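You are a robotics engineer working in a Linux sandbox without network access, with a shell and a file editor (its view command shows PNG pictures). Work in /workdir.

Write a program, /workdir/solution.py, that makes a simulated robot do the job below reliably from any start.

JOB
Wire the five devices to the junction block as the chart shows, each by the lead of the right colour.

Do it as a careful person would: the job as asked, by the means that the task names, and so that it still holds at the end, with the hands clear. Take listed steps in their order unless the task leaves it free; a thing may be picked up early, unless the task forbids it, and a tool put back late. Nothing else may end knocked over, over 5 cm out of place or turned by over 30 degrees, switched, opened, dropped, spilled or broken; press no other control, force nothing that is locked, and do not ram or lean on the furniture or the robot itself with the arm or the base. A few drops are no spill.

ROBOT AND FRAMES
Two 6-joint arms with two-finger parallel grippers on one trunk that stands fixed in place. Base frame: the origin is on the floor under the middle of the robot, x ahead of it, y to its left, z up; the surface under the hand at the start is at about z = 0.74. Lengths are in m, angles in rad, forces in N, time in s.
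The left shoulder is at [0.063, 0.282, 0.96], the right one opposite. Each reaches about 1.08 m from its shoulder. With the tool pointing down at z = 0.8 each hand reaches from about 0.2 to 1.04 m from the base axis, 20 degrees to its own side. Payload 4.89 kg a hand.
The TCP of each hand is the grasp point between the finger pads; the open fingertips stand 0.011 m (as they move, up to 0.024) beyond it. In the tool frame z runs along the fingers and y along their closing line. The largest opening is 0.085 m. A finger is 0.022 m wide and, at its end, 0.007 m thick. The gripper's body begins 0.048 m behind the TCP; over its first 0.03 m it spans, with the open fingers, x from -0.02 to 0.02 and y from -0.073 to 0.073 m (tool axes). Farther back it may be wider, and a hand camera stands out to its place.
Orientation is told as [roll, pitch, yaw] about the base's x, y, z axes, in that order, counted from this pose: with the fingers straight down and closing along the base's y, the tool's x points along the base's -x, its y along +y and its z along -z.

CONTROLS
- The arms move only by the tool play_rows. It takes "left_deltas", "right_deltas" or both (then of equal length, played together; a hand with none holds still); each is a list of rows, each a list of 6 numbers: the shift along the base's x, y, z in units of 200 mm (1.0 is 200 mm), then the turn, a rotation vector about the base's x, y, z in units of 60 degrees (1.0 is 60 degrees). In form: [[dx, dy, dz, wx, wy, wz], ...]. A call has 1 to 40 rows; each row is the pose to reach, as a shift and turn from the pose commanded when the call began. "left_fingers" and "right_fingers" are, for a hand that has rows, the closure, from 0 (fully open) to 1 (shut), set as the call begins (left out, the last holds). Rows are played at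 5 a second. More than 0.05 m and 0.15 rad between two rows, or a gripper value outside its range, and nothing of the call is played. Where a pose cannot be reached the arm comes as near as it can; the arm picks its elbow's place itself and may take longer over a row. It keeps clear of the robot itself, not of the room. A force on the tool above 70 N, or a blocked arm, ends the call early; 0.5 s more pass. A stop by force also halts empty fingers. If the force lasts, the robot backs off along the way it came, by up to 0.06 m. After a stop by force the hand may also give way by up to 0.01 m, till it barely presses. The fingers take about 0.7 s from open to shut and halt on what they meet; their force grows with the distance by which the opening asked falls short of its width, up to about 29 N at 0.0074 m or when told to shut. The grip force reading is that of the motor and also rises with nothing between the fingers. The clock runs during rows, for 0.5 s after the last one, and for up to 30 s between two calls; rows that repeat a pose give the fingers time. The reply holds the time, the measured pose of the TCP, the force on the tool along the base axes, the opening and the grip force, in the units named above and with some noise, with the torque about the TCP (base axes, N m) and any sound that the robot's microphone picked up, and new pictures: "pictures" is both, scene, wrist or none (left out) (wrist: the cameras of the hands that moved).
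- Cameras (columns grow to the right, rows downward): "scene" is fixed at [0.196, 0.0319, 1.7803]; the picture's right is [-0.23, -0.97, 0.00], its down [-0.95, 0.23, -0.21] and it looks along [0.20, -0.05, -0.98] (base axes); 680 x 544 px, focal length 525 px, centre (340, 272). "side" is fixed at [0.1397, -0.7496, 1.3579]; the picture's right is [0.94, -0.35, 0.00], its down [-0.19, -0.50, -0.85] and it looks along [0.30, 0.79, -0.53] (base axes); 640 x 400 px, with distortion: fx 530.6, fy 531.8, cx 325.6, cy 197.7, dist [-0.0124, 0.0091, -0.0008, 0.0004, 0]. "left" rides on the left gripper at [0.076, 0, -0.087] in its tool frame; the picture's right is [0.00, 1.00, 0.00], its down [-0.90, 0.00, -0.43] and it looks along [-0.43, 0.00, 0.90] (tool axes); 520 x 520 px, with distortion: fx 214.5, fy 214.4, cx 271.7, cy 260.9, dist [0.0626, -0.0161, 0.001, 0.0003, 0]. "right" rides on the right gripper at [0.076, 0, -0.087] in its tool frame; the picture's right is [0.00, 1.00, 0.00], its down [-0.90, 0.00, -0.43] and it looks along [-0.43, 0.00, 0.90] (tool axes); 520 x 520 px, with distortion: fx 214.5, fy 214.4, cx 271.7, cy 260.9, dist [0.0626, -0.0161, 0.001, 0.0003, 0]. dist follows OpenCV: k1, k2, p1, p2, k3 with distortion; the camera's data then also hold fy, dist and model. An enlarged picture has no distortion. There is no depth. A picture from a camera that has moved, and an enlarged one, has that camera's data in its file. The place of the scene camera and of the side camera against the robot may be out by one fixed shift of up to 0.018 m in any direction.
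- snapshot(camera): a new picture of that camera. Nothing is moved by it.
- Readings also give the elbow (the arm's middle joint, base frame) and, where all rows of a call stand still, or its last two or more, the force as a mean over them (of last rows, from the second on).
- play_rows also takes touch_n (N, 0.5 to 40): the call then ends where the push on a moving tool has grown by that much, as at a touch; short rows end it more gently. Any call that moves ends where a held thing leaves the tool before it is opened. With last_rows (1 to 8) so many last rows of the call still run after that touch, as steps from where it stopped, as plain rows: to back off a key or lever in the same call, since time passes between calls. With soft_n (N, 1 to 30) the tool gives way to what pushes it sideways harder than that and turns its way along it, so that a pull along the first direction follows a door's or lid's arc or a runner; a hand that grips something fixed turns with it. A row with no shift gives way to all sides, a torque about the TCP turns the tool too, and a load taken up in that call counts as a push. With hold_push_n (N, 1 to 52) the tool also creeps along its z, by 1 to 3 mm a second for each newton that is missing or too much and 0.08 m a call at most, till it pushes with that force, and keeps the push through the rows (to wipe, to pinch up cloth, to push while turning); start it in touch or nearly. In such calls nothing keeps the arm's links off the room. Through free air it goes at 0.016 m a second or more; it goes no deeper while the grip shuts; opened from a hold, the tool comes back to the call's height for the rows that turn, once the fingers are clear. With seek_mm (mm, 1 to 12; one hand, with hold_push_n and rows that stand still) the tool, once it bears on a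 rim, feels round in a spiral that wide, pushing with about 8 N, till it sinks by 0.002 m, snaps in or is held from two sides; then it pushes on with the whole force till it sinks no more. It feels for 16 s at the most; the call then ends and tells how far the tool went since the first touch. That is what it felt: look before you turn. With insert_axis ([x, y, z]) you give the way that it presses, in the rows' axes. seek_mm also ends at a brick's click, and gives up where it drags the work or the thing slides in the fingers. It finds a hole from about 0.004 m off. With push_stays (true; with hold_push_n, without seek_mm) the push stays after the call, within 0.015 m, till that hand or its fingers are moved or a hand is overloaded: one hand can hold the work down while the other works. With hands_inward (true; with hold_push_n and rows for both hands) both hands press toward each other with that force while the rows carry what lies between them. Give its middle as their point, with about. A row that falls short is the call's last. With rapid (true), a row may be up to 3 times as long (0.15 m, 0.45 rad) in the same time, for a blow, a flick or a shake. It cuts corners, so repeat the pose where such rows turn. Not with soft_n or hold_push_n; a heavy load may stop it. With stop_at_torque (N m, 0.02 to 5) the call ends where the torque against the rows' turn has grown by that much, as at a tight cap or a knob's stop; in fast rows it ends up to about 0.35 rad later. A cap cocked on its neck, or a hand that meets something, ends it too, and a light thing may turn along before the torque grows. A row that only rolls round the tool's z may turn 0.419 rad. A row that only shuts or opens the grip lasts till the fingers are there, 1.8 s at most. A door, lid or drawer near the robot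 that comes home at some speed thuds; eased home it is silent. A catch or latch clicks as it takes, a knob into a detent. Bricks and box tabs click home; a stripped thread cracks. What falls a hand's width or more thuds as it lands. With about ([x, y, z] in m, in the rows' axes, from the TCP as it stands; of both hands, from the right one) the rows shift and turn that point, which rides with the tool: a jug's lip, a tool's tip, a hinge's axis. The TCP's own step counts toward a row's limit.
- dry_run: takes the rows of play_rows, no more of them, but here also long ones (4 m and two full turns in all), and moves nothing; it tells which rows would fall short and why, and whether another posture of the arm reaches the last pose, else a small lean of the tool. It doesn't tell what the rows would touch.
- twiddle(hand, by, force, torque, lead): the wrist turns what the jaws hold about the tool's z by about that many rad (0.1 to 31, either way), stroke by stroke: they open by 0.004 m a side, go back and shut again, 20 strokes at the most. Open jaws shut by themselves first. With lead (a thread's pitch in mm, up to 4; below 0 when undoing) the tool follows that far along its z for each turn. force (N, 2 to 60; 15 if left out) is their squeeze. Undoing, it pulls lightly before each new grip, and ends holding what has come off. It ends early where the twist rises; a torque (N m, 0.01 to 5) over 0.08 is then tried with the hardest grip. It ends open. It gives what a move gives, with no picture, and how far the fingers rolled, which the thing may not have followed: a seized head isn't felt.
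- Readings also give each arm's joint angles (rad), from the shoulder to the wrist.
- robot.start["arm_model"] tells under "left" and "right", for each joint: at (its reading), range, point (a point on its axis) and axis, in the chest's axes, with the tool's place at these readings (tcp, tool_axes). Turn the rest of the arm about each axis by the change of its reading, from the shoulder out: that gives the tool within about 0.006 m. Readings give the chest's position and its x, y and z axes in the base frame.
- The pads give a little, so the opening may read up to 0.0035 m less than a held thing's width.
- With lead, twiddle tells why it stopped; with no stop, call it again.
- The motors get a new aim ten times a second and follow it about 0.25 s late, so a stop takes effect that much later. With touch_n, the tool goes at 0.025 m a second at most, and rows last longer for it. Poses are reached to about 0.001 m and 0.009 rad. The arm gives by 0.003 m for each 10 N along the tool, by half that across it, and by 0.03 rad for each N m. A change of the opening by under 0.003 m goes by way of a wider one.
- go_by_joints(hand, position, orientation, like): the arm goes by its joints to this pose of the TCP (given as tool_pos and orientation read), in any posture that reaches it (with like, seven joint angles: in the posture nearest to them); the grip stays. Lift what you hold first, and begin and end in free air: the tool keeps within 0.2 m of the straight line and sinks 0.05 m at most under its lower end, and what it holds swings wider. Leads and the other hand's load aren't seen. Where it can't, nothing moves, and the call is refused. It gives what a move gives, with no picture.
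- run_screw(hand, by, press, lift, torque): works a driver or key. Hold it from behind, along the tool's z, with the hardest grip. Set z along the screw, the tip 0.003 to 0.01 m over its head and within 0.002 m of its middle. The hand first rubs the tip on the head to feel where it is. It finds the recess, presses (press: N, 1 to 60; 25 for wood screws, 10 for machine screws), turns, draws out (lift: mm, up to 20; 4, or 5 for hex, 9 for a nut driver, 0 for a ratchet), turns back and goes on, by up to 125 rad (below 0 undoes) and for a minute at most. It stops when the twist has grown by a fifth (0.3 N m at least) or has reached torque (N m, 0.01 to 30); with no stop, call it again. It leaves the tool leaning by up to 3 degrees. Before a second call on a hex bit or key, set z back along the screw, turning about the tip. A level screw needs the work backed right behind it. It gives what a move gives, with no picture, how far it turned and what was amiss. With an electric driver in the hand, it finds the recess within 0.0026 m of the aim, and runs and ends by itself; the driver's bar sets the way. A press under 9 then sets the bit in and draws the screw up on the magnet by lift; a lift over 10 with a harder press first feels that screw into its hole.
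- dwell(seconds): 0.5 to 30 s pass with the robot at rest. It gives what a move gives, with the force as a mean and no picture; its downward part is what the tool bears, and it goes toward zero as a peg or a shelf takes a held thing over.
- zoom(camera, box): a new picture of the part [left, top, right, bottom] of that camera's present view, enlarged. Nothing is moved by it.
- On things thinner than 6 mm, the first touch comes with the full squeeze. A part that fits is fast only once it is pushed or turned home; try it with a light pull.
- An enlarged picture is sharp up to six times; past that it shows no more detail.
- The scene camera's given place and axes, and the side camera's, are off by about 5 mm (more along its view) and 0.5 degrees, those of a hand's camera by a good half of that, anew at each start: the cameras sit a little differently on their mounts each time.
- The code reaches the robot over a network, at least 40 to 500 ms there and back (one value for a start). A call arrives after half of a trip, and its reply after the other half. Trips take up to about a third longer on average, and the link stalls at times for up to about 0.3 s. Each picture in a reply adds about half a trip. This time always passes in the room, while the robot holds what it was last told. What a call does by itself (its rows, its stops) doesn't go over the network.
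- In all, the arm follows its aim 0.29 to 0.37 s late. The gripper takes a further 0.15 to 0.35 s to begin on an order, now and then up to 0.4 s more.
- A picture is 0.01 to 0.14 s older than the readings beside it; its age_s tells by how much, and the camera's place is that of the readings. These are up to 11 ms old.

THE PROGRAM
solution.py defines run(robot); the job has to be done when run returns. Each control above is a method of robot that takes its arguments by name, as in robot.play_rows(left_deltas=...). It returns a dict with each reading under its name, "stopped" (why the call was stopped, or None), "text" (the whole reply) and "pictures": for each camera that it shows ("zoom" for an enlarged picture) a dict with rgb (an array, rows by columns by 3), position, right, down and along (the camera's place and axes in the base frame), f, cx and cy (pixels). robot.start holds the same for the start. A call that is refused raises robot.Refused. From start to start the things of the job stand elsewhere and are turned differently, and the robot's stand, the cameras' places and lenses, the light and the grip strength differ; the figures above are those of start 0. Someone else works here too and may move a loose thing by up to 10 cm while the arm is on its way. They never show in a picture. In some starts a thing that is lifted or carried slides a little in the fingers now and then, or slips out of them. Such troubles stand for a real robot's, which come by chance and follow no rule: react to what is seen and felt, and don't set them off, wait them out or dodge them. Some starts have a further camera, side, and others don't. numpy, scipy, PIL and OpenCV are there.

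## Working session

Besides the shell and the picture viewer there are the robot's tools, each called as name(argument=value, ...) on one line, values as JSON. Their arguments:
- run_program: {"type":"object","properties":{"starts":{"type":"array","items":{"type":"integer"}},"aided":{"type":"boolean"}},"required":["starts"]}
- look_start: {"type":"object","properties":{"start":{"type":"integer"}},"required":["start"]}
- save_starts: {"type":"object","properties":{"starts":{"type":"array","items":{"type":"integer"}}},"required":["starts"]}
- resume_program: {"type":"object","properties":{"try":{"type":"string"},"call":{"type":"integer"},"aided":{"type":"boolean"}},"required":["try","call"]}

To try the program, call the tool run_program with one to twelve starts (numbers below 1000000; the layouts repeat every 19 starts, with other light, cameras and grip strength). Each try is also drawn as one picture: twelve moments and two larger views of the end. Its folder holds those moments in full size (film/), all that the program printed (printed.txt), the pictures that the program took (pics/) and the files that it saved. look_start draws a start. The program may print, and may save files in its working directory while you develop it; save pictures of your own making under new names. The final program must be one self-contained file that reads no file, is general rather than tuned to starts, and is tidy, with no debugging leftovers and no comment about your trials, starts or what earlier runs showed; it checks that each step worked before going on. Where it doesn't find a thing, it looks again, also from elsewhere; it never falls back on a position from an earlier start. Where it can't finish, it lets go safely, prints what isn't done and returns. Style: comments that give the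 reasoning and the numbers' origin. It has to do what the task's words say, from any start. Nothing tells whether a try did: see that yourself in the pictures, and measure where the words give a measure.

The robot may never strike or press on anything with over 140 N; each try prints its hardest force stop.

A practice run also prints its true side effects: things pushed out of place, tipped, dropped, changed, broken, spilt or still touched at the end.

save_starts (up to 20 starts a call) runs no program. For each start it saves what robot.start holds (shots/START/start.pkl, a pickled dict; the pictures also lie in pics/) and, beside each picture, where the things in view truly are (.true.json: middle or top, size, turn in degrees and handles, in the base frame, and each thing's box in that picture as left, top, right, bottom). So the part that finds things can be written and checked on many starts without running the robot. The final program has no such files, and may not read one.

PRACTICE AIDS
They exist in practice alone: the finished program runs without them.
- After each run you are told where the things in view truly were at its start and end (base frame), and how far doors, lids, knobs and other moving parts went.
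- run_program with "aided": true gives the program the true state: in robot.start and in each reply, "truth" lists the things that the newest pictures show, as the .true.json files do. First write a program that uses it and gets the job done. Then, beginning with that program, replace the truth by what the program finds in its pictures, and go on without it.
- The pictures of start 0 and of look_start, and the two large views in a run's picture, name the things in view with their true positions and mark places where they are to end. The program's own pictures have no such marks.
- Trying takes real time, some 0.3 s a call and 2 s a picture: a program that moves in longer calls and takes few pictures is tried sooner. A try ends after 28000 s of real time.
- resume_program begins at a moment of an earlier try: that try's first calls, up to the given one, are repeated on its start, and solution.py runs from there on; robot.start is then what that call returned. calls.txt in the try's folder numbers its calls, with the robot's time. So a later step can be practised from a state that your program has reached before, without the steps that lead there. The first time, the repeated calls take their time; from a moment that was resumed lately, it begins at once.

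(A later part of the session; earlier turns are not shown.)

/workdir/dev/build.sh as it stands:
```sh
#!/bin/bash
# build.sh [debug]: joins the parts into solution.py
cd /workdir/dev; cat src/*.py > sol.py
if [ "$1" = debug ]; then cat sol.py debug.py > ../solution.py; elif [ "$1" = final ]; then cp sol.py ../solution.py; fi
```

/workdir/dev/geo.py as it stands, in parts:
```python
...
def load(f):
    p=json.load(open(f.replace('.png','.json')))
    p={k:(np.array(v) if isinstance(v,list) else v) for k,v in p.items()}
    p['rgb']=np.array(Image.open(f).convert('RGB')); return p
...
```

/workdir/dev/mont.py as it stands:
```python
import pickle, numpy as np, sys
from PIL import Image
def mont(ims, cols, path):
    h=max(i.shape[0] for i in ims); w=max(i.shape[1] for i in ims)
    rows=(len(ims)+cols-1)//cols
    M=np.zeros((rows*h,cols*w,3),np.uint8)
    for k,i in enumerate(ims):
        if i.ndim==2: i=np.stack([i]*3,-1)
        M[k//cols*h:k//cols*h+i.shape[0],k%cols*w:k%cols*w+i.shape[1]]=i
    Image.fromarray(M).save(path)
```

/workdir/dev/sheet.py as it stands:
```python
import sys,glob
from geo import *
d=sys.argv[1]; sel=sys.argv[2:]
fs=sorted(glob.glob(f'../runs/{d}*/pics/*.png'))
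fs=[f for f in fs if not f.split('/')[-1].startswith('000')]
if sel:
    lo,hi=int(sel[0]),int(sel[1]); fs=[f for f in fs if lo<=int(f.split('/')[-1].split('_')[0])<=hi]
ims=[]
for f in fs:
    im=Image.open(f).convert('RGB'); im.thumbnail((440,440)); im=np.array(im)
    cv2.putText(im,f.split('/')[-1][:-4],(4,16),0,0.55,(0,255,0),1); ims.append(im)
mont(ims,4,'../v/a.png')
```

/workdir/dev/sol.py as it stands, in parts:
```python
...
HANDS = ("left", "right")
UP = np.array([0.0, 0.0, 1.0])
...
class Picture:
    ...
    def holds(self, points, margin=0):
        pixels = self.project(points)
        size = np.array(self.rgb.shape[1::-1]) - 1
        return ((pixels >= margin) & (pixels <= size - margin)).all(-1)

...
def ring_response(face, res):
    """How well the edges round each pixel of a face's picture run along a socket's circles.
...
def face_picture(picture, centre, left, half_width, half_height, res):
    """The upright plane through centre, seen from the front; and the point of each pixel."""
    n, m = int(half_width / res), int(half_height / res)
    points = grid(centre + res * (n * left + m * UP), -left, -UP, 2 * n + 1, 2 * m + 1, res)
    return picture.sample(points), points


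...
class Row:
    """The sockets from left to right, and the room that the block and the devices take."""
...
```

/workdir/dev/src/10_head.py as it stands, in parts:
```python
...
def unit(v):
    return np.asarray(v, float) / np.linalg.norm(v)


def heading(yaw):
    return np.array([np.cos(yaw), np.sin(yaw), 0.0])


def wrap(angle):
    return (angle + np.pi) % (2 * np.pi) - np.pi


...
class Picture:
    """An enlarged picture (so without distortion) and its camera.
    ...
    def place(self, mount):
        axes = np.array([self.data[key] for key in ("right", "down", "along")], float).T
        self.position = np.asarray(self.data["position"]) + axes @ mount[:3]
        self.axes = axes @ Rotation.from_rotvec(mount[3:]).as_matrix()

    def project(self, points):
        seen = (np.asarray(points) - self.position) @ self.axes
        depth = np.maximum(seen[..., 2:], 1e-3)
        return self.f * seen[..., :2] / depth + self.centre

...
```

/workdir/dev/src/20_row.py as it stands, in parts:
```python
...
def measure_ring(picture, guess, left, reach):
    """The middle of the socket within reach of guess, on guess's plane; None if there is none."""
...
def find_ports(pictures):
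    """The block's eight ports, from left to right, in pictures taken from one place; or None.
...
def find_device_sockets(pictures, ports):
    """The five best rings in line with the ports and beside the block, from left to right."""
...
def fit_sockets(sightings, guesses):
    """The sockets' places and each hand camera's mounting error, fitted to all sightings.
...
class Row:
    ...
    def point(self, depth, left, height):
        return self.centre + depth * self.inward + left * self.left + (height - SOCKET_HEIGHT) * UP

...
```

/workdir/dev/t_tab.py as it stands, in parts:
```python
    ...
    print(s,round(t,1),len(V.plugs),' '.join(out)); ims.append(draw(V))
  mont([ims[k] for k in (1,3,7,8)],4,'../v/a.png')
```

```bash
cd /workdir && python3 -c "
import pickle,numpy as np
from scipy.spatial.transform import Rotation as R
np.set_printoptions(precision=4,suppress=True,linewidth=200)
for s in range(19):
    d=pickle.load(open(f'shots/{s}/start.pkl','rb'))
    p=d['pictures']['left'];A=R.from_euler('xyz',d['left_orientation']).as_matrix()@np.diag([-1,1,-1])
    print(s,np.array(d['left_tool_pos']),np.array(d['right_tool_pos']),d['left_orientation'],A.T@(np.array(p['position'])-d['left_tool_pos']),A.T@p['along'],p['rgb'].shape,round(p['f'],1),round(p['cx']),round(p['cy']),d['chest position'] if 'chest position' in d else '')
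print([k for k in d])
"; tail -5 runs/009_start0/printed.txt | cut -c1-400
```

```text
0 [0.6944 0.2986 1.0197] [ 0.5292 -0.1848  1.052 ] [0.0, 0.0, 0.0] [ 0.0768  0.0004 -0.0866] [-0.4309 -0.0004  0.9024] (520, 520, 3) 214.5 272 261 [-0.0, 0.0, 0.9602]
1 [0.5713 0.2637 1.0443] [ 0.6541 -0.1959  1.0582] [0.0, 0.0, 0.0] [ 0.0755 -0.0006 -0.0867] [-0.4298  0.0006  0.9029] (520, 520, 3) 214.5 272 261 [0.0001, -0.0, 0.9602]
2 [0.5466 0.2879 1.0675] [ 0.6223 -0.2382  1.0998] [0.0, 0.0, 0.0] [ 0.0753 -0.0005 -0.0866] [-0.4303 -0.0004  0.9027] (520, 520, 3) 214.5 272 261 [-0.0, -0.0001, 0.9602]
3 [0.6187 0.395  1.1024] [ 0.5222 -0.2037  1.09  ] [0.0, 0.0, 0.0] [ 0.0771 -0.0006 -0.087 ] [-0.4303 -0.0017  0.9027] (520, 520, 3) 214.5 272 261 [0.0001, -0.0001, 0.9602]
4 [0.6547 0.299  1.0558] [ 0.6307 -0.2286  1.0185] [0.0, 0.0, 0.0] [ 0.0759  0.0004 -0.0871] [-0.43    0.0004  0.9028] (520, 520, 3) 214.5 272 261 [-0.0001, -0.0002, 0.96]
5 [0.6577 0.3041 1.0681] [ 0.5245 -0.1973  1.0974] [0.0, 0.0, 0.0] [ 0.0758  0.0003 -0.0866] [-0.4307 -0.0001  0.9025] (520, 520, 3) 214.5 272 261 [0.0001, -0.0001, 0.96]
6 [0.4993 0.2547 1.0638] [ 0.6594 -0.1576  1.0306] [0.0, 0.0, 0.0] [ 0.0762  0.0005 -0.087 ] [-0.4294  0.0008  0.9031] (520, 520, 3) 214.5 272 261 [-0.0001, 0.0, 0.96]
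7 [0.6566 0.3769 1.0432] [ 0.5403 -0.1492  1.1004] [0.0, 0.0, 0.0] [ 0.0772 -0.0002 -0.0868] [-0.4317 -0.0001  0.902 ] (520, 520, 3) 214.5 272 261 [-0.0002, 0.0, 0.9601]
8 [0.6171 0.2752 1.033 ] [ 0.6842 -0.2916  1.025 ] [0.0, 0.0, 0.002] [ 0.077   0.0001 -0.0869] [-0.4298 -0.0001  0.9029] (520, 520, 3) 214.5 272 261 [-0.0002, -0.0001, 0.96]
9 [0.5971 0.1707 1.0268] [ 0.6507 -0.4067  1.0171] [0.0, 0.0, 0.0] [ 0.0762  0.001  -0.087 ] [-0.4291 -0.0005  0.9032] (520, 520, 3) 214.5 272 261 [0.0001, -0.0, 0.9599]
10 [0.6057 0.4125 1.056 ] [ 0.5596 -0.0334  1.0769] [0.0, 0.0, 0.0] [ 0.0768  0.0008 -0.0872] [-0.4313  0.0005  0.9022] (520, 520, 3) 214.5 272 261 [-0.0, -0.0002, 0.96]
11 [0.5906 0.3508 1.1036] [ 0.633  -0.2471  1.0294] [0.0, 0.0, 0.0] [ 0.077  -0.0002 -0.0866] [-0.4294 -0.0006  0.9031] (520, 520, 3) 214.5 272 261 [-0.0, -0.0001, 0.9602]
12 [0.4955 0.2618 1.0629] [ 0.5394 -0.1531  1.0552] [0.0, 0.0, 0.0] [ 0.0764  0.0011 -0.0869] [-0.4311 -0.0006  0.9023] (520, 520, 3) 214.5 272 261 [-0.0001, 0.0, 0.9599]
13 [0.5465 0.1247 1.0624] [ 0.6117 -0.3559  1.069 ] [0.0, 0.0, 0.0] [ 0.0755 -0.0006 -0.0867] [-0.4312 -0.0002  0.9022] (520, 520, 3) 214.5 272 261 [0.0, 0.0002, 0.96]
14 [0.5796 0.2554 1.0392] [ 0.5405 -0.148   1.0756] [0.0, 0.0, 0.0] [ 0.0763  0.0006 -0.0867] [-0.4303 -0.0004  0.9027] (520, 520, 3) 214.5 272 261 [-0.0001, 0.0001, 0.9602]
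15 [0.5397 0.3222 1.058 ] [ 0.5813 -0.1734  1.105 ] [0.0, 0.0, 0.0] [ 0.0769 -0.0003 -0.0869] [-0.43   -0.0012  0.9029] (520, 520, 3) 214.5 272 261 [-0.0002, 0.0001, 0.96]
16 [0.6108 0.3229 1.0867] [ 0.5393 -0.153   1.0982] [0.0, 0.0, 0.0] [ 0.0781 -0.0005 -0.086 ] [-0.4302  0.0013  0.9027] (520, 520, 3) 214.5 272 261 [0.0001, 0.0, 0.96]
17 [0.5139 0.224  1.0983] [ 0.5556 -0.3067  1.0126] [0.0, 0.0, 0.0] [ 0.0769 -0.0007 -0.0868] [-0.4307  0.0015  0.9025] (520, 520, 3) 214.5 272 261 [-0.0001, 0.0, 0.9601]
18 [0.592  0.2751 1.0478] [ 0.5951 -0.2213  1.0423] [0.0, 0.0, 0.0] [ 0.0768  0.0008 -0.0867] [-0.4303 -0.0008  0.9027] (520, 520, 3) 214.5 272 261 [0.0003, -0.0001, 0.9599]
['stopped', 'text', 'clock', 'left_tool_pos', 'left_orientation', 'left_wrist_force', 'left_torque', 'left_grip_width', 'left_grip_force', 'left_joint angles', 'left_elbow', 'right_tool_pos', 'right_orientation', 'right_wrist_force', 'right_torque', 'right_grip_width', 'right_grip_force', 'right_joint angles', 'right_elbow', 'chest position', 'chest axes', 'pictures', 'arm_model']
 47.7 left [0.5772, 0.0204, 0.8012] [0.044, -0.342, 0.026] F [0.0, 2.5, 0.7] T [0.04, -0.02, 0.09] w 0.0138 28.7 None ['heard: pop']
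 48.8 left [0.5766, 0.0208, 0.8013] [0.042, -0.34, 0.023] F [0.1, 0.5, 0.4] T [-0.04, -0.02, 0.02] w 0.0138 28.7 None []
 50.1 left [0.5755, 0.02, 0.8011] [0.042, -0.34, 0.023] F [0.8, 0.9, -0.3] T [0.02, 0.03, 0.01] w 0.0138 28.2 None []
 51.2 left [0.5746, 0.0204, 0.8011] [0.042, -0.34, 0.023] F [-0.5, 0.1, -0.1] T [-0.02, 0.0, -0.01] w 0.0138 29.0 None []
 52.4 left [0.5736, 0.0208, 0.8011] [0.042, -0.34, 0.023] F [0.5, -0.3, 0.2] T [0.02, 0.02, 0.0] w 0.0138 28.8 None []
```

View /workdir/runs/008_start20/pics/000_right.png

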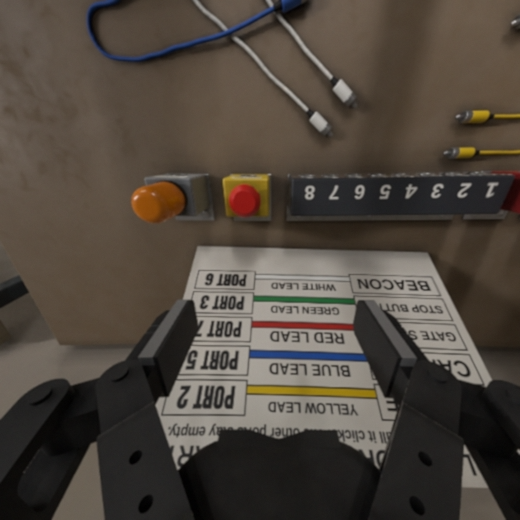

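```bash
cd /workdir/dev && python3 sheet.py 008_start20 && grep -n "play_rows\|move\|zoom" ../runs/008_start20/solution.py | tail -12
```

```text
14:    def move(s,p,R=None,step=0.035,turn=0.12,rest=1,fingers=None,tag='',**kw):
21:        s.r=s.robot.play_rows(**{s.h+'_deltas':rows},**kw)
29:    B.move([0.4,-s*0.5,1.08],step=0.045,rest=0)
30:    A.move([0.4,0,1.05],attitude(0,0.15),step=0.045,rest=2)
31:    robot.zoom(camera=A.h,box=[30,40,290,300])
32:    robot.zoom(camera=A.h,box=[250,40,510,300])
33:    A.move([0.42,0,0.96],attitude(0,0.8),rest=2)
34:    robot.zoom(camera=A.h,box=[0,60,280,340])
35:    robot.zoom(camera=A.h,box=[240,60,520,340])
```

View /workdir/v/a.png

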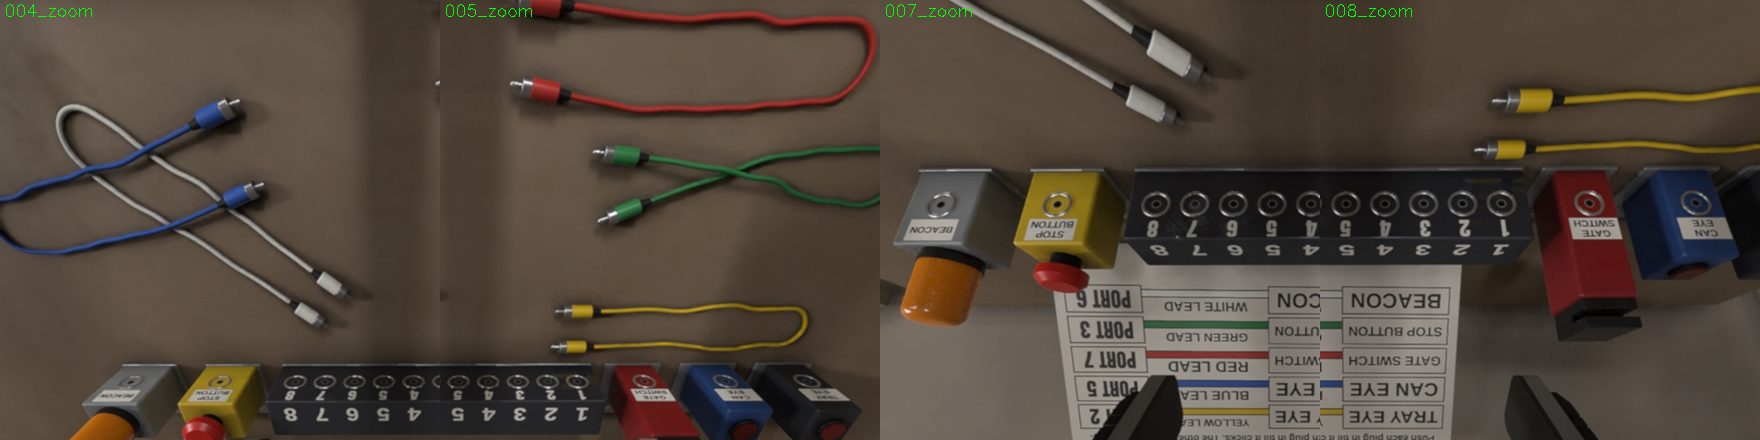

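```bash
cd /workdir/dev && cat > src/40_arm.py <<'EOF'

# ------------------------------------------------------------------ the arms

CAMERA = np.array([0.076, 0.0, -0.087])         # in the tool's axes, as the task gives them
CAMERA_AXES = np.array([[0.0, 1.0, 0.0], [-0.903, 0.0, -0.43], [-0.43, 0.0, 0.903]]).T
OPEN = 0.085


class Pose:
    """Where a hand is. With a positive lean it stands back from its fingertips, like a pen."""

    def __init__(self, position, yaw=0.0, lean=0.0, roll=0.0):
        self.position = np.array(position, float)
        self.yaw, self.lean, self.roll = yaw, lean, roll
        self.values = np.append(self.position, (yaw, lean, roll))
        self.turn = Rotation.from_euler("xyz", [roll, -lean, yaw])
        self.axes = self.turn.as_matrix() * [-1, 1, -1]

    def shifted(self, by):
        return Pose(self.position + by, self.yaw, self.lean, self.roll)

    def raised_to(self, z):
        return self.shifted(max(z - self.position[2], 0) * UP)

    def points(self, local):
        return self.position + np.asarray(local) @ self.axes.T

    def local(self, points):
        return (np.asarray(points) - self.position) @ self.axes


def placed(local, point, yaw, lean):
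    """The pose that brings a point given in the tool's axes to this place."""
    return Pose(point - Pose(np.zeros(3), yaw, lean).points(local), yaw, lean)


def viewpoint(target, distance, tilt, yaw, lean):
    """The pose from which the camera sees target at this distance and tilt from the vertical."""
    return placed(CAMERA, target - distance * (np.sin(tilt) * heading(yaw) - np.cos(tilt) * UP), yaw, lean)


def steps(way, step, turn):
    """Poses along a way from its first pose on, no farther apart than step and turn."""
    poses = []
    for start, end in zip(way, way[1:]):
        change = end.values - start.values
        count = max(np.linalg.norm(change[:3]) / step, np.linalg.norm(change[3:]) / turn, 1)
        poses += [Pose(values[:3], *values[3:])
                  for values in np.linspace(start.values, end.values, int(np.ceil(count)) + 1)[1:]]
    return poses


def hand_outline(opening):
    """Points on the outside of a hand, in the tool's axes; its sizes are measured in pictures."""
    half = opening / 2
    # z, and there the half sizes in x and y: pads, fingers, knuckles, body, wrist
    sections = np.array([(0.024, 0.011, half + 0.007), (0.017, 0.011, half + 0.014),
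                         (-0.005, 0.011, half + 0.014), (-0.02, 0.014, half + 0.033),
                         (-0.07, 0.02, max(0.068, half + 0.033)), (-0.105, 0.0375, 0.043),
                         (-0.2, 0.045, 0.045), (-0.26, 0.06, 0.06)])[::-1]
    z = np.union1d(sections[:, 0], np.arange(-0.26, 0.024, 0.015))
    x, y = (np.interp(z, sections[:, 0], sections[:, k]) for k in (1, 2))
    body = [np.c_[a * x, b * y, z] for a in (-1, 1) for b in (-1, -0.5, 0, 0.5, 1)]
    corners = np.array([(a, b, c) for a in (-1, 1) for b in (-1, 1) for c in (-1, 1)])
    camera = [0.081, 0, -0.1] + 0.017 * corners
    front_box = [-0.042, 0, -0.104] + corners * [0.013, 0.018, 0.019]
    return np.vstack(body + [camera, front_box])


class Arm:
    """One arm with its hand and camera. Every move is counted from the measured pose."""

    def __init__(self, robot, hand):
        self.robot, self.hand = robot, hand
        self.side = 1 if hand == "left" else -1
        self.lens = robot.start["pictures"][hand]
        self.mount = np.zeros(6)
        self.sounds = []
        self.pose = Pose(np.zeros(3))
        self.read(robot.start)

    def read(self, reply):
        roll, pitch, yaw = reply[f"{self.hand}_orientation"]
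        yaw = self.pose.yaw + wrap(yaw - self.pose.yaw)     # the wrist can turn beyond a half turn
        self.pose = Pose(reply[f"{self.hand}_tool_pos"], yaw, -pitch, roll)
        self.force = np.array(reply[f"{self.hand}_wrist_force"])
        self.width = reply[f"{self.hand}_grip_width"]
        self.sounds += [sound for sound in ("snap", "pop") if sound in str(reply.get("heard"))]

    def rows(self, poses):
        rows = [np.append((pose.position - self.pose.position) / 0.2,
                          (pose.turn * self.pose.turn.inv()).as_rotvec() / (np.pi / 3)).tolist()
                for pose in poses]
        return {f"{self.hand}_deltas": rows}

    def reaches(self, way):
        poses = steps([self.pose] + way, 0.3, 0.8)
        return "fall short" not in self.robot.dry_run(**self.rows(poses))["text"]

    def move(self, way, opening=None, step=0.04, turn=0.13, rest=1, **options):
        """Go through these poses, and stay at the last for rest rows; False if it was stopped."""
        if opening is not None:
            options[f"{self.hand}_fingers"] = 1 - opening / OPEN
        poses = steps([self.pose] + way, step, turn) + way[-1:] * rest
        for first in range(0, len(poses), 38):
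            reply = self.robot.play_rows(**self.rows(poses[first:first + 38]), **options)
            self.read(reply)
            if reply["stopped"]:
                return False
        return True

    def grip(self, opening):
        """Set the fingers without moving the hand; six rows give them time to get there."""
        self.read(self.robot.play_rows(**{f"{self.hand}_deltas": [[0.0] * 6] * 6,
                                          f"{self.hand}_fingers": 1 - opening / OPEN}))

    def zoom(self, left, top, size):
        left, top = np.clip(np.round([left, top]), 0, len(self.lens["rgb"]) - size).astype(int).tolist()
        reply = self.robot.zoom(camera=self.hand, box=[left, top, left + size, top + size])
        self.sounds += [sound for sound in ("snap", "pop") if sound in str(reply.get("heard"))]
        return Picture(reply["pictures"]["zoom"], self.mount)

    def look(self, target, size):
        """An enlarged picture of size by size pixels of the camera's view, round a point."""
        x, y, z = (self.pose.local(target) - CAMERA) @ CAMERA_AXES
        off = self.lens["f"] * np.array([x, y]) / z - size / 2
        return self.zoom(self.lens["cx"] + off[0], self.lens["cy"] + off[1], size)
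EOF
cat > src/50_job.py <<'EOF'

# ------------------------------------------------------------------ the job

class Job:
    def __init__(self, robot):
        self.robot = robot
        self.arms = [Arm(robot, hand) for hand in HANDS]
        self.arm = None
        self.row = None

    def park(self, arm):
        arm.move([Pose((0.3, 0.62 * arm.side, 1.1))], OPEN, rest=0)

    def use(self, arm):
        if arm is not self.arm:
            self.park(self.arm)
        self.arm = arm

    def survey(self):
        left_arm, right_arm = self.arms
        self.park(right_arm)
        self.arm = left_arm
        self.arm.move([Pose((0.42, 0, 1.0), 0, 0.75)], OPEN)
        ports = find_ports([self.arm.zoom(left, 50, 280) for left in (0, 240)])
        print("ports", ports.mean(0))
        centre, left = ports.mean(0), unit((ports[0] - ports[-1]) * [1, 1, 0])
        yaw = np.arctan2(-left[0], left[1])
        pictures = []
        for arm in self.arms:
            self.use(arm)
            for along, turn, lean in ((0.04, 0.55, 0.45), (0.0, -0.55, 0.85), (0.29, 0.5, 0.85), (0.29, -0.5, 0.45)):
                target = centre + arm.side * along * left
                arm.move([viewpoint(target, 0.26, 0.3 + lean, yaw + arm.side * turn, lean)], rest=2)
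                pictures.append((arm.hand, arm.look(target, 270)))
        def sightings(sockets, reach):
            found = []
            for hand, picture in pictures:
                for k, socket in enumerate(sockets):
                    ring = measure_ring(picture, socket, left, reach)
                    if ring is not None:
                        found.append((hand, picture, k, picture.project(ring)))
            return found
        seen = sightings(ports, 0.012)
        mounts, ports, miss = fit_sockets(seen, ports)
        print(len(seen), mounts, miss)
        left = unit((ports[0] - ports[-1]) * [1, 1, 0])
        devices = find_device_sockets([p for _, p in pictures], ports)
        first = int(((devices - centre) @ left > 0).sum())
        sockets = np.insert(devices, first, ports, 0)
        seen = sightings(sockets, 0.004)
        mounts, sockets, miss = fit_sockets(seen, sockets)
        print(len(seen), mounts, miss, np.bincount([s[2] for s in seen]))
        print(sockets)
        for arm in self.arms:
            arm.mount = mounts[arm.hand]
        self.row = Row(sockets, first)


def run(robot):
    job = Job(robot)
    job.survey()
    arm, row = job.arm, job.row
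    arm.move([Pose(row.point(-0.17, 0, 0.34), row.yaw, 0.1)], rest=2)
    arm.zoom(0, 15, 280), arm.zoom(240, 15, 280)
    for t in robot.start.get("truth", [])[:0]:
        pass
EOF
cat > debug.py <<'EOF'
np.set_printoptions(precision=4, suppress=True, linewidth=200)
EOF
./build.sh debug; df -h /workdir | tail -1; du -sh ../runs
```

```text
/dev/vda        252G  1.6G   80G   2% /
116M	../runs
```

run_program(starts=[0,1,6], aided=true)

```text
start 0: the program ran to its end; ended at 50 s after 24 calls; force stops 0; side effects: none; picture: runs/010_start0/film.png
truly, at the start (base frame, m): yellow lead middle [0.569, 0.233, 0.743]; yellow plug middle [0.511, 0.107, 0.747], turned 101.0 degrees; yellow plug middle [0.549, 0.085, 0.747], turned 1.0 degrees; blue lead middle [0.504, -0.249, 0.745]; blue plug middle [0.489, -0.105, 0.747], turned -8.0 degrees; blue plug middle [0.536, -0.112, 0.747], turned -126.0 degrees; red lead middle [0.332, 0.068, 0.743]; red plug middle [0.297, -0.074, 0.747], turned 99.0 degrees; red plug middle [0.341, -0.078, 0.747], turned 136.0 degrees; green lead middle [0.425, 0.148, 0.743]; green plug middle [0.332, 0.036, 0.747], turned -66.0 degrees; green plug middle [0.369, 0.014, 0.747], turned 23.0 degrees; white lead middle [0.431, -0.213, 0.743]; white plug middle [0.392, -0.071, 0.747], turned 172.0 degrees; white plug middle [0.422, -0.072, 0.747], turned 76.0 degrees; wiring chart middle [0.838, 0.008, 0.873], turned -90.0 degrees
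truly, at the end (base frame, m): yellow lead middle [0.569, 0.233, 0.743]; yellow plug middle [0.511, 0.107, 0.747], turned 101.0 degrees; yellow plug middle [0.549, 0.085, 0.747], turned 1.0 degrees; blue lead middle [0.504, -0.249, 0.745]; blue plug middle [0.489, -0.105, 0.747], turned -8.0 degrees; blue plug middle [0.536, -0.112, 0.747], turned -126.0 degrees; red lead middle [0.332, 0.068, 0.743]; red plug middle [0.297, -0.074, 0.747], turned 99.0 degrees; red plug middle [0.341, -0.078, 0.747], turned 136.0 degrees; green lead middle [0.425, 0.148, 0.743]; green plug middle [0.332, 0.036, 0.747], turned -66.0 degrees; green plug middle [0.369, 0.014, 0.747], turned 23.0 degrees; white lead middle [0.431, -0.213, 0.743]; white plug middle [0.392, -0.071, 0.747], turned 172.0 degrees; white plug middle [0.422, -0.072, 0.747], turned 76.0 degrees
ports [ 0.6118 -0.0633  0.779 ]
34 {'left': array([-0.001 ,  0.0016, -0.005 ,  0.0013,  0.0091,  0.0057]), 'right': array([ 0.0002, -0.0011,  0.    , -0.0095,  0.0021,  0.0022])} 0.00022543489517681128
48 {'left': array([-0.0007,  0.0019, -0.005 ,  0.0013,  0.0081,  0.0061]), 'right': array([ 0.0007, -0.0005, -0.0007, -0.0093, -0.0001,  0.0015])} 0.00024861521391058655 [1 3 4 4 5 4 4 4 4 5 4 4 2]
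[[ 0.6089  0.3101  0.78  ]
 [ 0.6088  0.2202  0.7802]
 [ 0.6091  0.1303  0.7801]
 [ 0.6092  0.0556  0.78  ]
 [ 0.6093  0.0225  0.78  ]
 [ 0.6093 -0.0105  0.78  ]
 [ 0.6094 -0.0435  0.78  ]
 [ 0.6094 -0.0766  0.78  ]
 [ 0.6094 -0.1096  0.78  ]
 [ 0.6092 -0.1423  0.78  ]
 [ 0.6092 -0.1756  0.7801]
 [ 0.6094 -0.2602  0.7796]
 [ 0.6096 -0.3602  0.7799]]

start 1: the program ran to its end; ended at 49 s after 24 calls; force stops 0; side effects: none; picture: runs/010_start1/film.png
truly, at the start (base frame, m): yellow lead middle [0.513, 0.248, 0.743]; yellow plug middle [0.49, 0.103, 0.747], turned 127.0 degrees; yellow plug middle [0.534, 0.103, 0.747], turned 41.0 degrees; blue lead middle [0.383, -0.292, 0.745]; blue plug middle [0.313, -0.157, 0.748], turned -56.0 degrees; blue plug middle [0.373, -0.151, 0.748], turned -114.0 degrees; red lead middle [0.281, 0.188, 0.743]; red plug middle [0.247, 0.042, 0.747], turned 68.0 degrees; red plug middle [0.298, 0.047, 0.747], turned 35.0 degrees; green lead middle [0.359, 0.265, 0.745]; green plug middle [0.343, 0.119, 0.747], turned -171.0 degrees; green plug middle [0.389, 0.131, 0.748], turned -10.0 degrees; white lead middle [0.387, -0.205, 0.743]; white plug middle [0.46, -0.078, 0.747], turned 96.0 degrees; white plug middle [0.494, -0.107, 0.747], turned 19.0 degrees; wiring chart middle [0.785, -0.106, 0.873], turned -92.0 degrees
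truly, at the end (base frame, m): yellow lead middle [0.513, 0.248, 0.743]; yellow plug middle [0.49, 0.103, 0.747], turned 127.0 degrees; yellow plug middle [0.534, 0.103, 0.747], turned 41.0 degrees; blue lead middle [0.383, -0.292, 0.745]; blue plug middle [0.313, -0.157, 0.748], turned -56.0 degrees; blue plug middle [0.373, -0.151, 0.748], turned -114.0 degrees; red lead middle [0.281, 0.188, 0.743]; red plug middle [0.247, 0.042, 0.747], turned 68.0 degrees; red plug middle [0.298, 0.047, 0.747], turned 35.0 degrees; green lead middle [0.359, 0.265, 0.745]; green plug middle [0.343, 0.119, 0.747], turned -171.0 degrees; green plug middle [0.389, 0.131, 0.748], turned -10.0 degrees; white lead middle [0.387, -0.205, 0.743]; white plug middle [0.46, -0.078, 0.747], turned 96.0 degrees; white plug middle [0.494, -0.107, 0.747], turned 19.0 degrees
ports [ 0.5602 -0.0136  0.778 ]
34 {'left': array([ 0.0034,  0.0006, -0.0004, -0.0008, -0.0008,  0.0023]), 'right': array([ 0.0028, -0.    , -0.0064, -0.0006, -0.0027, -0.0033])} 0.0002693213253994409
47 {'left': array([ 0.0029,  0.0008, -0.0007, -0.0001,  0.0015,  0.0026]), 'right': array([ 0.0031, -0.0006, -0.006 , -0.002 , -0.0028, -0.0038])} 0.00026929846402677567 [1 3 4 4 5 4 4 4 4 5 4 3 2]
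[[ 0.5606  0.3607  0.7807]
 [ 0.5605  0.2707  0.7805]
 [ 0.5602  0.1804  0.7807]
 [ 0.5599  0.106   0.7809]
 [ 0.5597  0.073   0.7808]
 [ 0.5597  0.0401  0.7808]
 [ 0.5596  0.0071  0.7808]
 [ 0.5595 -0.026   0.7808]
 [ 0.5594 -0.059   0.7808]
 [ 0.5595 -0.0922  0.7806]
 [ 0.5595 -0.1249  0.7806]
 [ 0.559  -0.2096  0.7807]
 [ 0.559  -0.3092  0.7809]]

start 6: the program ran to its end; ended at 56 s after 24 calls; force stops 0; side effects: none; picture: runs/010_start6/film.png
truly, at the start (base frame, m): yellow lead middle [0.522, 0.185, 0.743]; yellow plug middle [0.528, 0.037, 0.747], turned 159.0 degrees; yellow plug middle [0.567, 0.056, 0.747], turned 58.0 degrees; blue lead middle [0.446, -0.279, 0.743]; blue plug middle [0.436, -0.134, 0.747], turned 17.0 degrees; blue plug middle [0.48, -0.137, 0.747], turned 47.0 degrees; red lead middle [0.311, 0.17, 0.734]; red plug middle [0.352, 0.03, 0.747], turned -153.0 degrees; red plug middle [0.391, 0.05, 0.747], turned -153.0 degrees; green lead middle [0.427, 0.308, 0.743]; green plug middle [0.454, 0.165, 0.747], turned 137.0 degrees; green plug middle [0.496, 0.18, 0.747], turned 81.0 degrees; white lead middle [0.563, -0.325, 0.743]; white plug middle [0.565, -0.18, 0.747], turned 131.0 degrees; white plug middle [0.608, -0.186, 0.747], turned 23.0 degrees; wiring chart middle [0.86, -0.009, 0.873], turned -92.0 degrees
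truly, at the end (base frame, m): yellow lead middle [0.522, 0.185, 0.743]; yellow plug middle [0.528, 0.037, 0.747], turned 159.0 degrees; yellow plug middle [0.567, 0.056, 0.747], turned 58.0 degrees; blue lead middle [0.446, -0.279, 0.743]; blue plug middle [0.436, -0.134, 0.747], turned 17.0 degrees; blue plug middle [0.48, -0.137, 0.747], turned 47.0 degrees; red lead middle [0.311, 0.17, 0.734]; red plug middle [0.352, 0.03, 0.747], turned -153.0 degrees; red plug middle [0.391, 0.05, 0.747], turned -153.0 degrees; green lead middle [0.427, 0.308, 0.743]; green plug middle [0.454, 0.165, 0.747], turned 137.0 degrees; green plug middle [0.496, 0.18, 0.747], turned 81.0 degrees; white lead middle [0.563, -0.325, 0.743]; white plug middle [0.565, -0.18, 0.747], turned 131.0 degrees; white plug middle [0.608, -0.186, 0.747], turned 23.0 degrees; wiring chart middle [0.86, -0.009, 0.873], turned -92.0 degrees
ports [ 0.6616 -0.0126  0.778 ]
34 {'left': array([ 0.0005, -0.001 , -0.0025, -0.0044,  0.0041,  0.0058]), 'right': array([ 0.0015, -0.0022,  0.0008,  0.0015, -0.0062, -0.0033])} 0.00013565102386786345
48 {'left': array([ 0.0003, -0.0009, -0.0029, -0.0051,  0.0048,  0.0061]), 'right': array([ 0.0015, -0.002 ,  0.0006,  0.0009, -0.0063, -0.004 ])} 0.0001597486061243815 [1 3 4 4 5 4 4 4 4 5 4 4 2]
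[[ 0.6589  0.3604  0.7797]
 [ 0.6591  0.2704  0.7797]
 [ 0.6591  0.1805  0.7799]
 [ 0.6591  0.1059  0.7799]
 [ 0.6591  0.0728  0.7799]
 [ 0.6593  0.04    0.7798]
 [ 0.6594  0.007   0.7798]
 [ 0.6594 -0.026   0.7797]
 [ 0.6594 -0.059   0.7798]
 [ 0.6594 -0.092   0.7796]
 [ 0.6593 -0.125   0.7796]
 [ 0.6595 -0.2097  0.7794]
 [ 0.6594 -0.3098  0.7798]]
```

```bash
cd /workdir/dev && python3 sheet.py 010_start1
```

```text
(no output)
```

View /workdir/v/a.png

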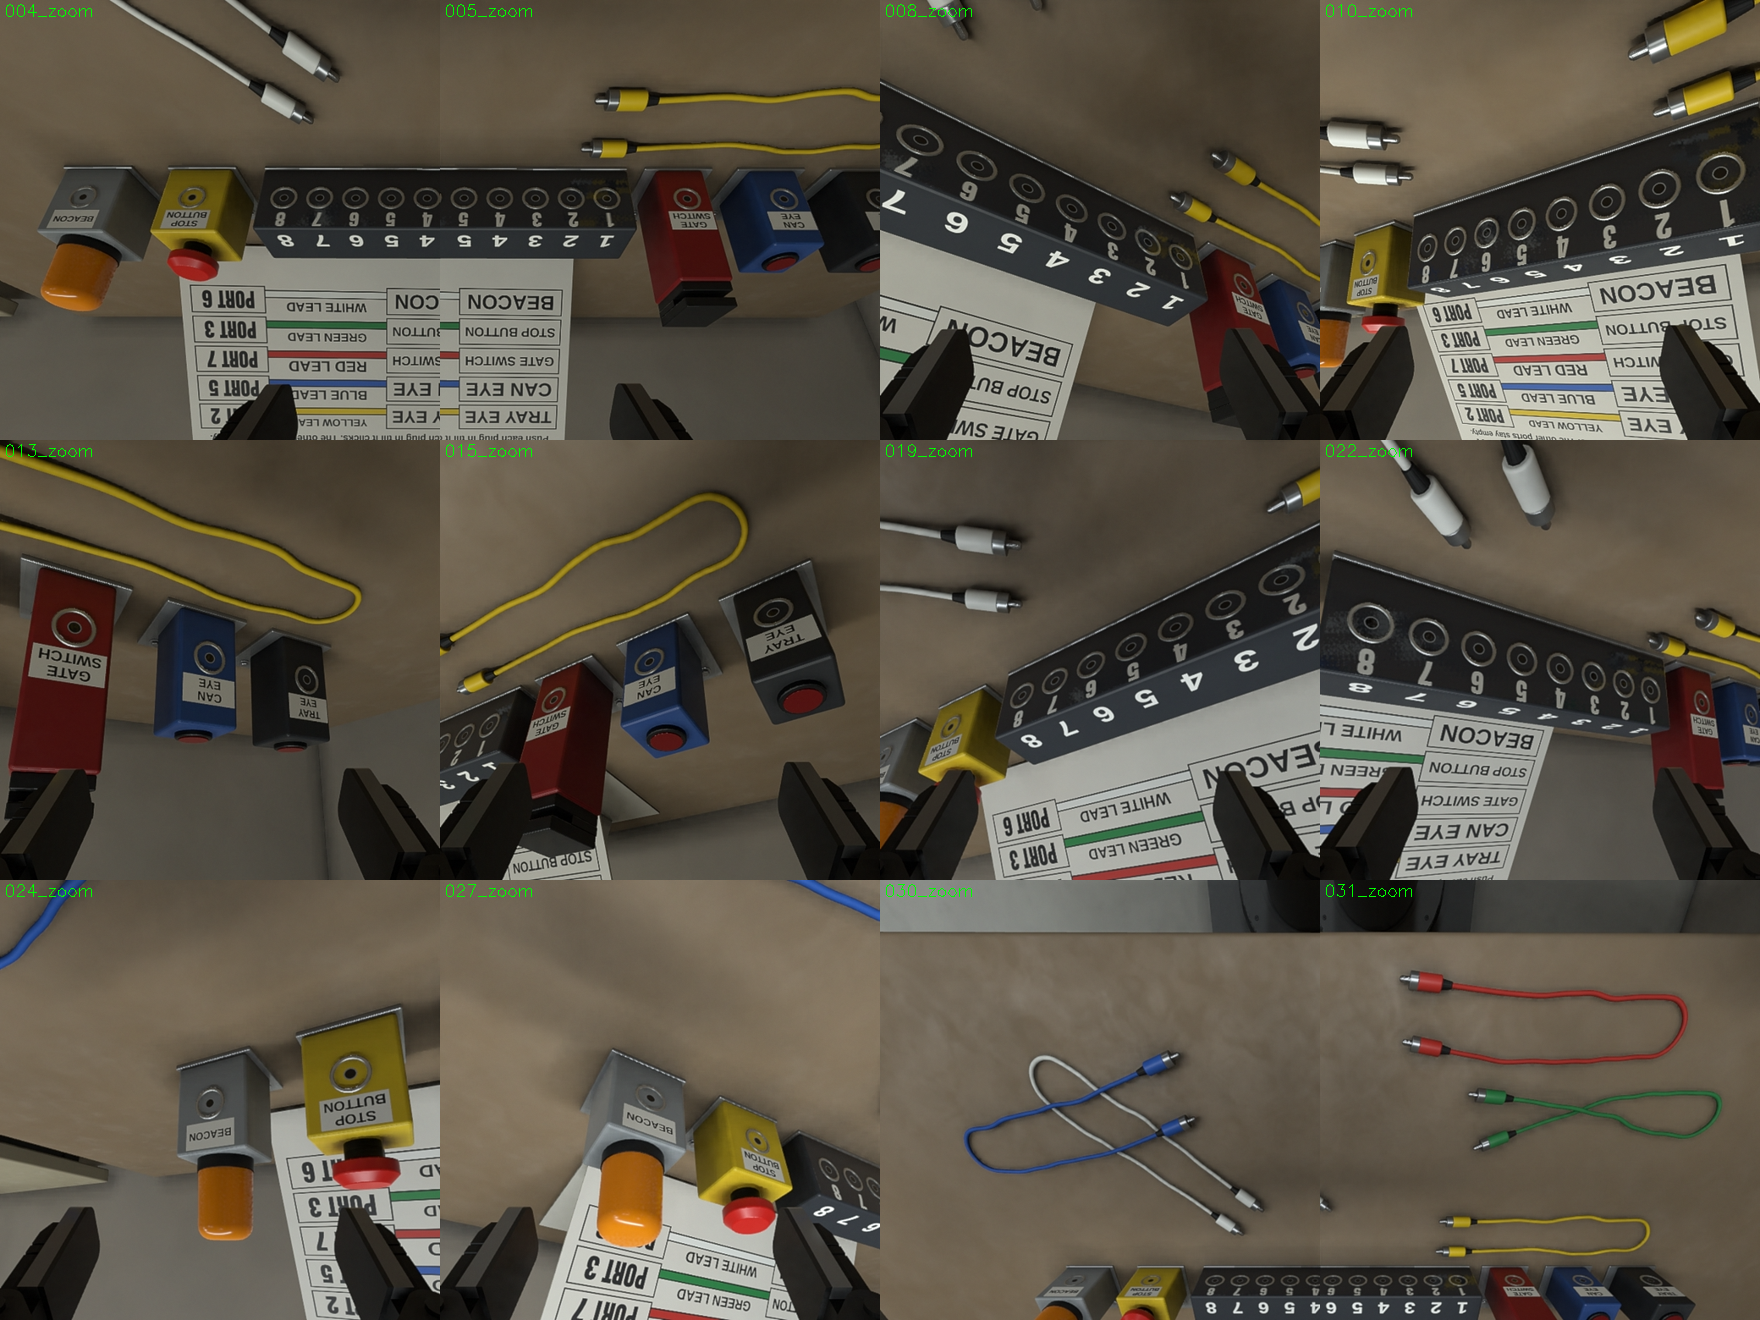

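```bash
cd /workdir/dev && cat > t_ba.py <<'EOF'
from geo import *
import sol,sys,re
np.set_printoptions(precision=2,suppress=True,linewidth=200)
run=sys.argv[1]
txt=open(f'../runs/{run}/printed.txt').read()
S=np.array(re.findall(r'\[ *(-?0\.\d+) +(-?0\.\d+) +(0\.7\d+) *\]',txt),float)[-13:]
fs=sorted(glob.glob(f'../runs/{run}/pics/*zoom.png'))[2:10]
ps=[('left' if i<4 else 'right',sol.Picture(load(f))) for i,f in enumerate(fs)]
left=sol.unit((S[0]-S[-1])*[1,1,0])
seen=[(h,p,k,p.project(r)) for h,p in ps for k,s in enumerate(S) if (r:=sol.measure_ring(p,s,left,0.01)) is not None]
m,S,miss=sol.fit_sockets(seen,S)
ims=[]
for i,(h,p) in enumerate(ps):
    p.place(m[h])
    for k,s in enumerate(S):
        if p.holds(s,15):
            face,pts=sol.face_picture(p,s,left,0.019,0.019,0.0002)
            R=sol.ring_response(face,0.0002)[75:-75,75:-75]
            v,u=np.unravel_index(R.argmax(),R.shape)
            im=np.clip(face*1.5,0,255).astype(np.uint8).copy()
            cv2.circle(im,(95,95),1,(255,0,0));cv2.circle(im,(u+75,v+75),1,(0,255,0))
            cv2.putText(im,f'{i}/{k} {R.max():.2f} {(u-20)*.2:.1f} {(v-20)*.2:.1f}',(2,14),0,0.5,(255,255,0))
            ims.append(im)
mont(ims,10,'../v/a.png')
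EOF
python3 t_ba.py 010_start1
```

```text
(no output)
```

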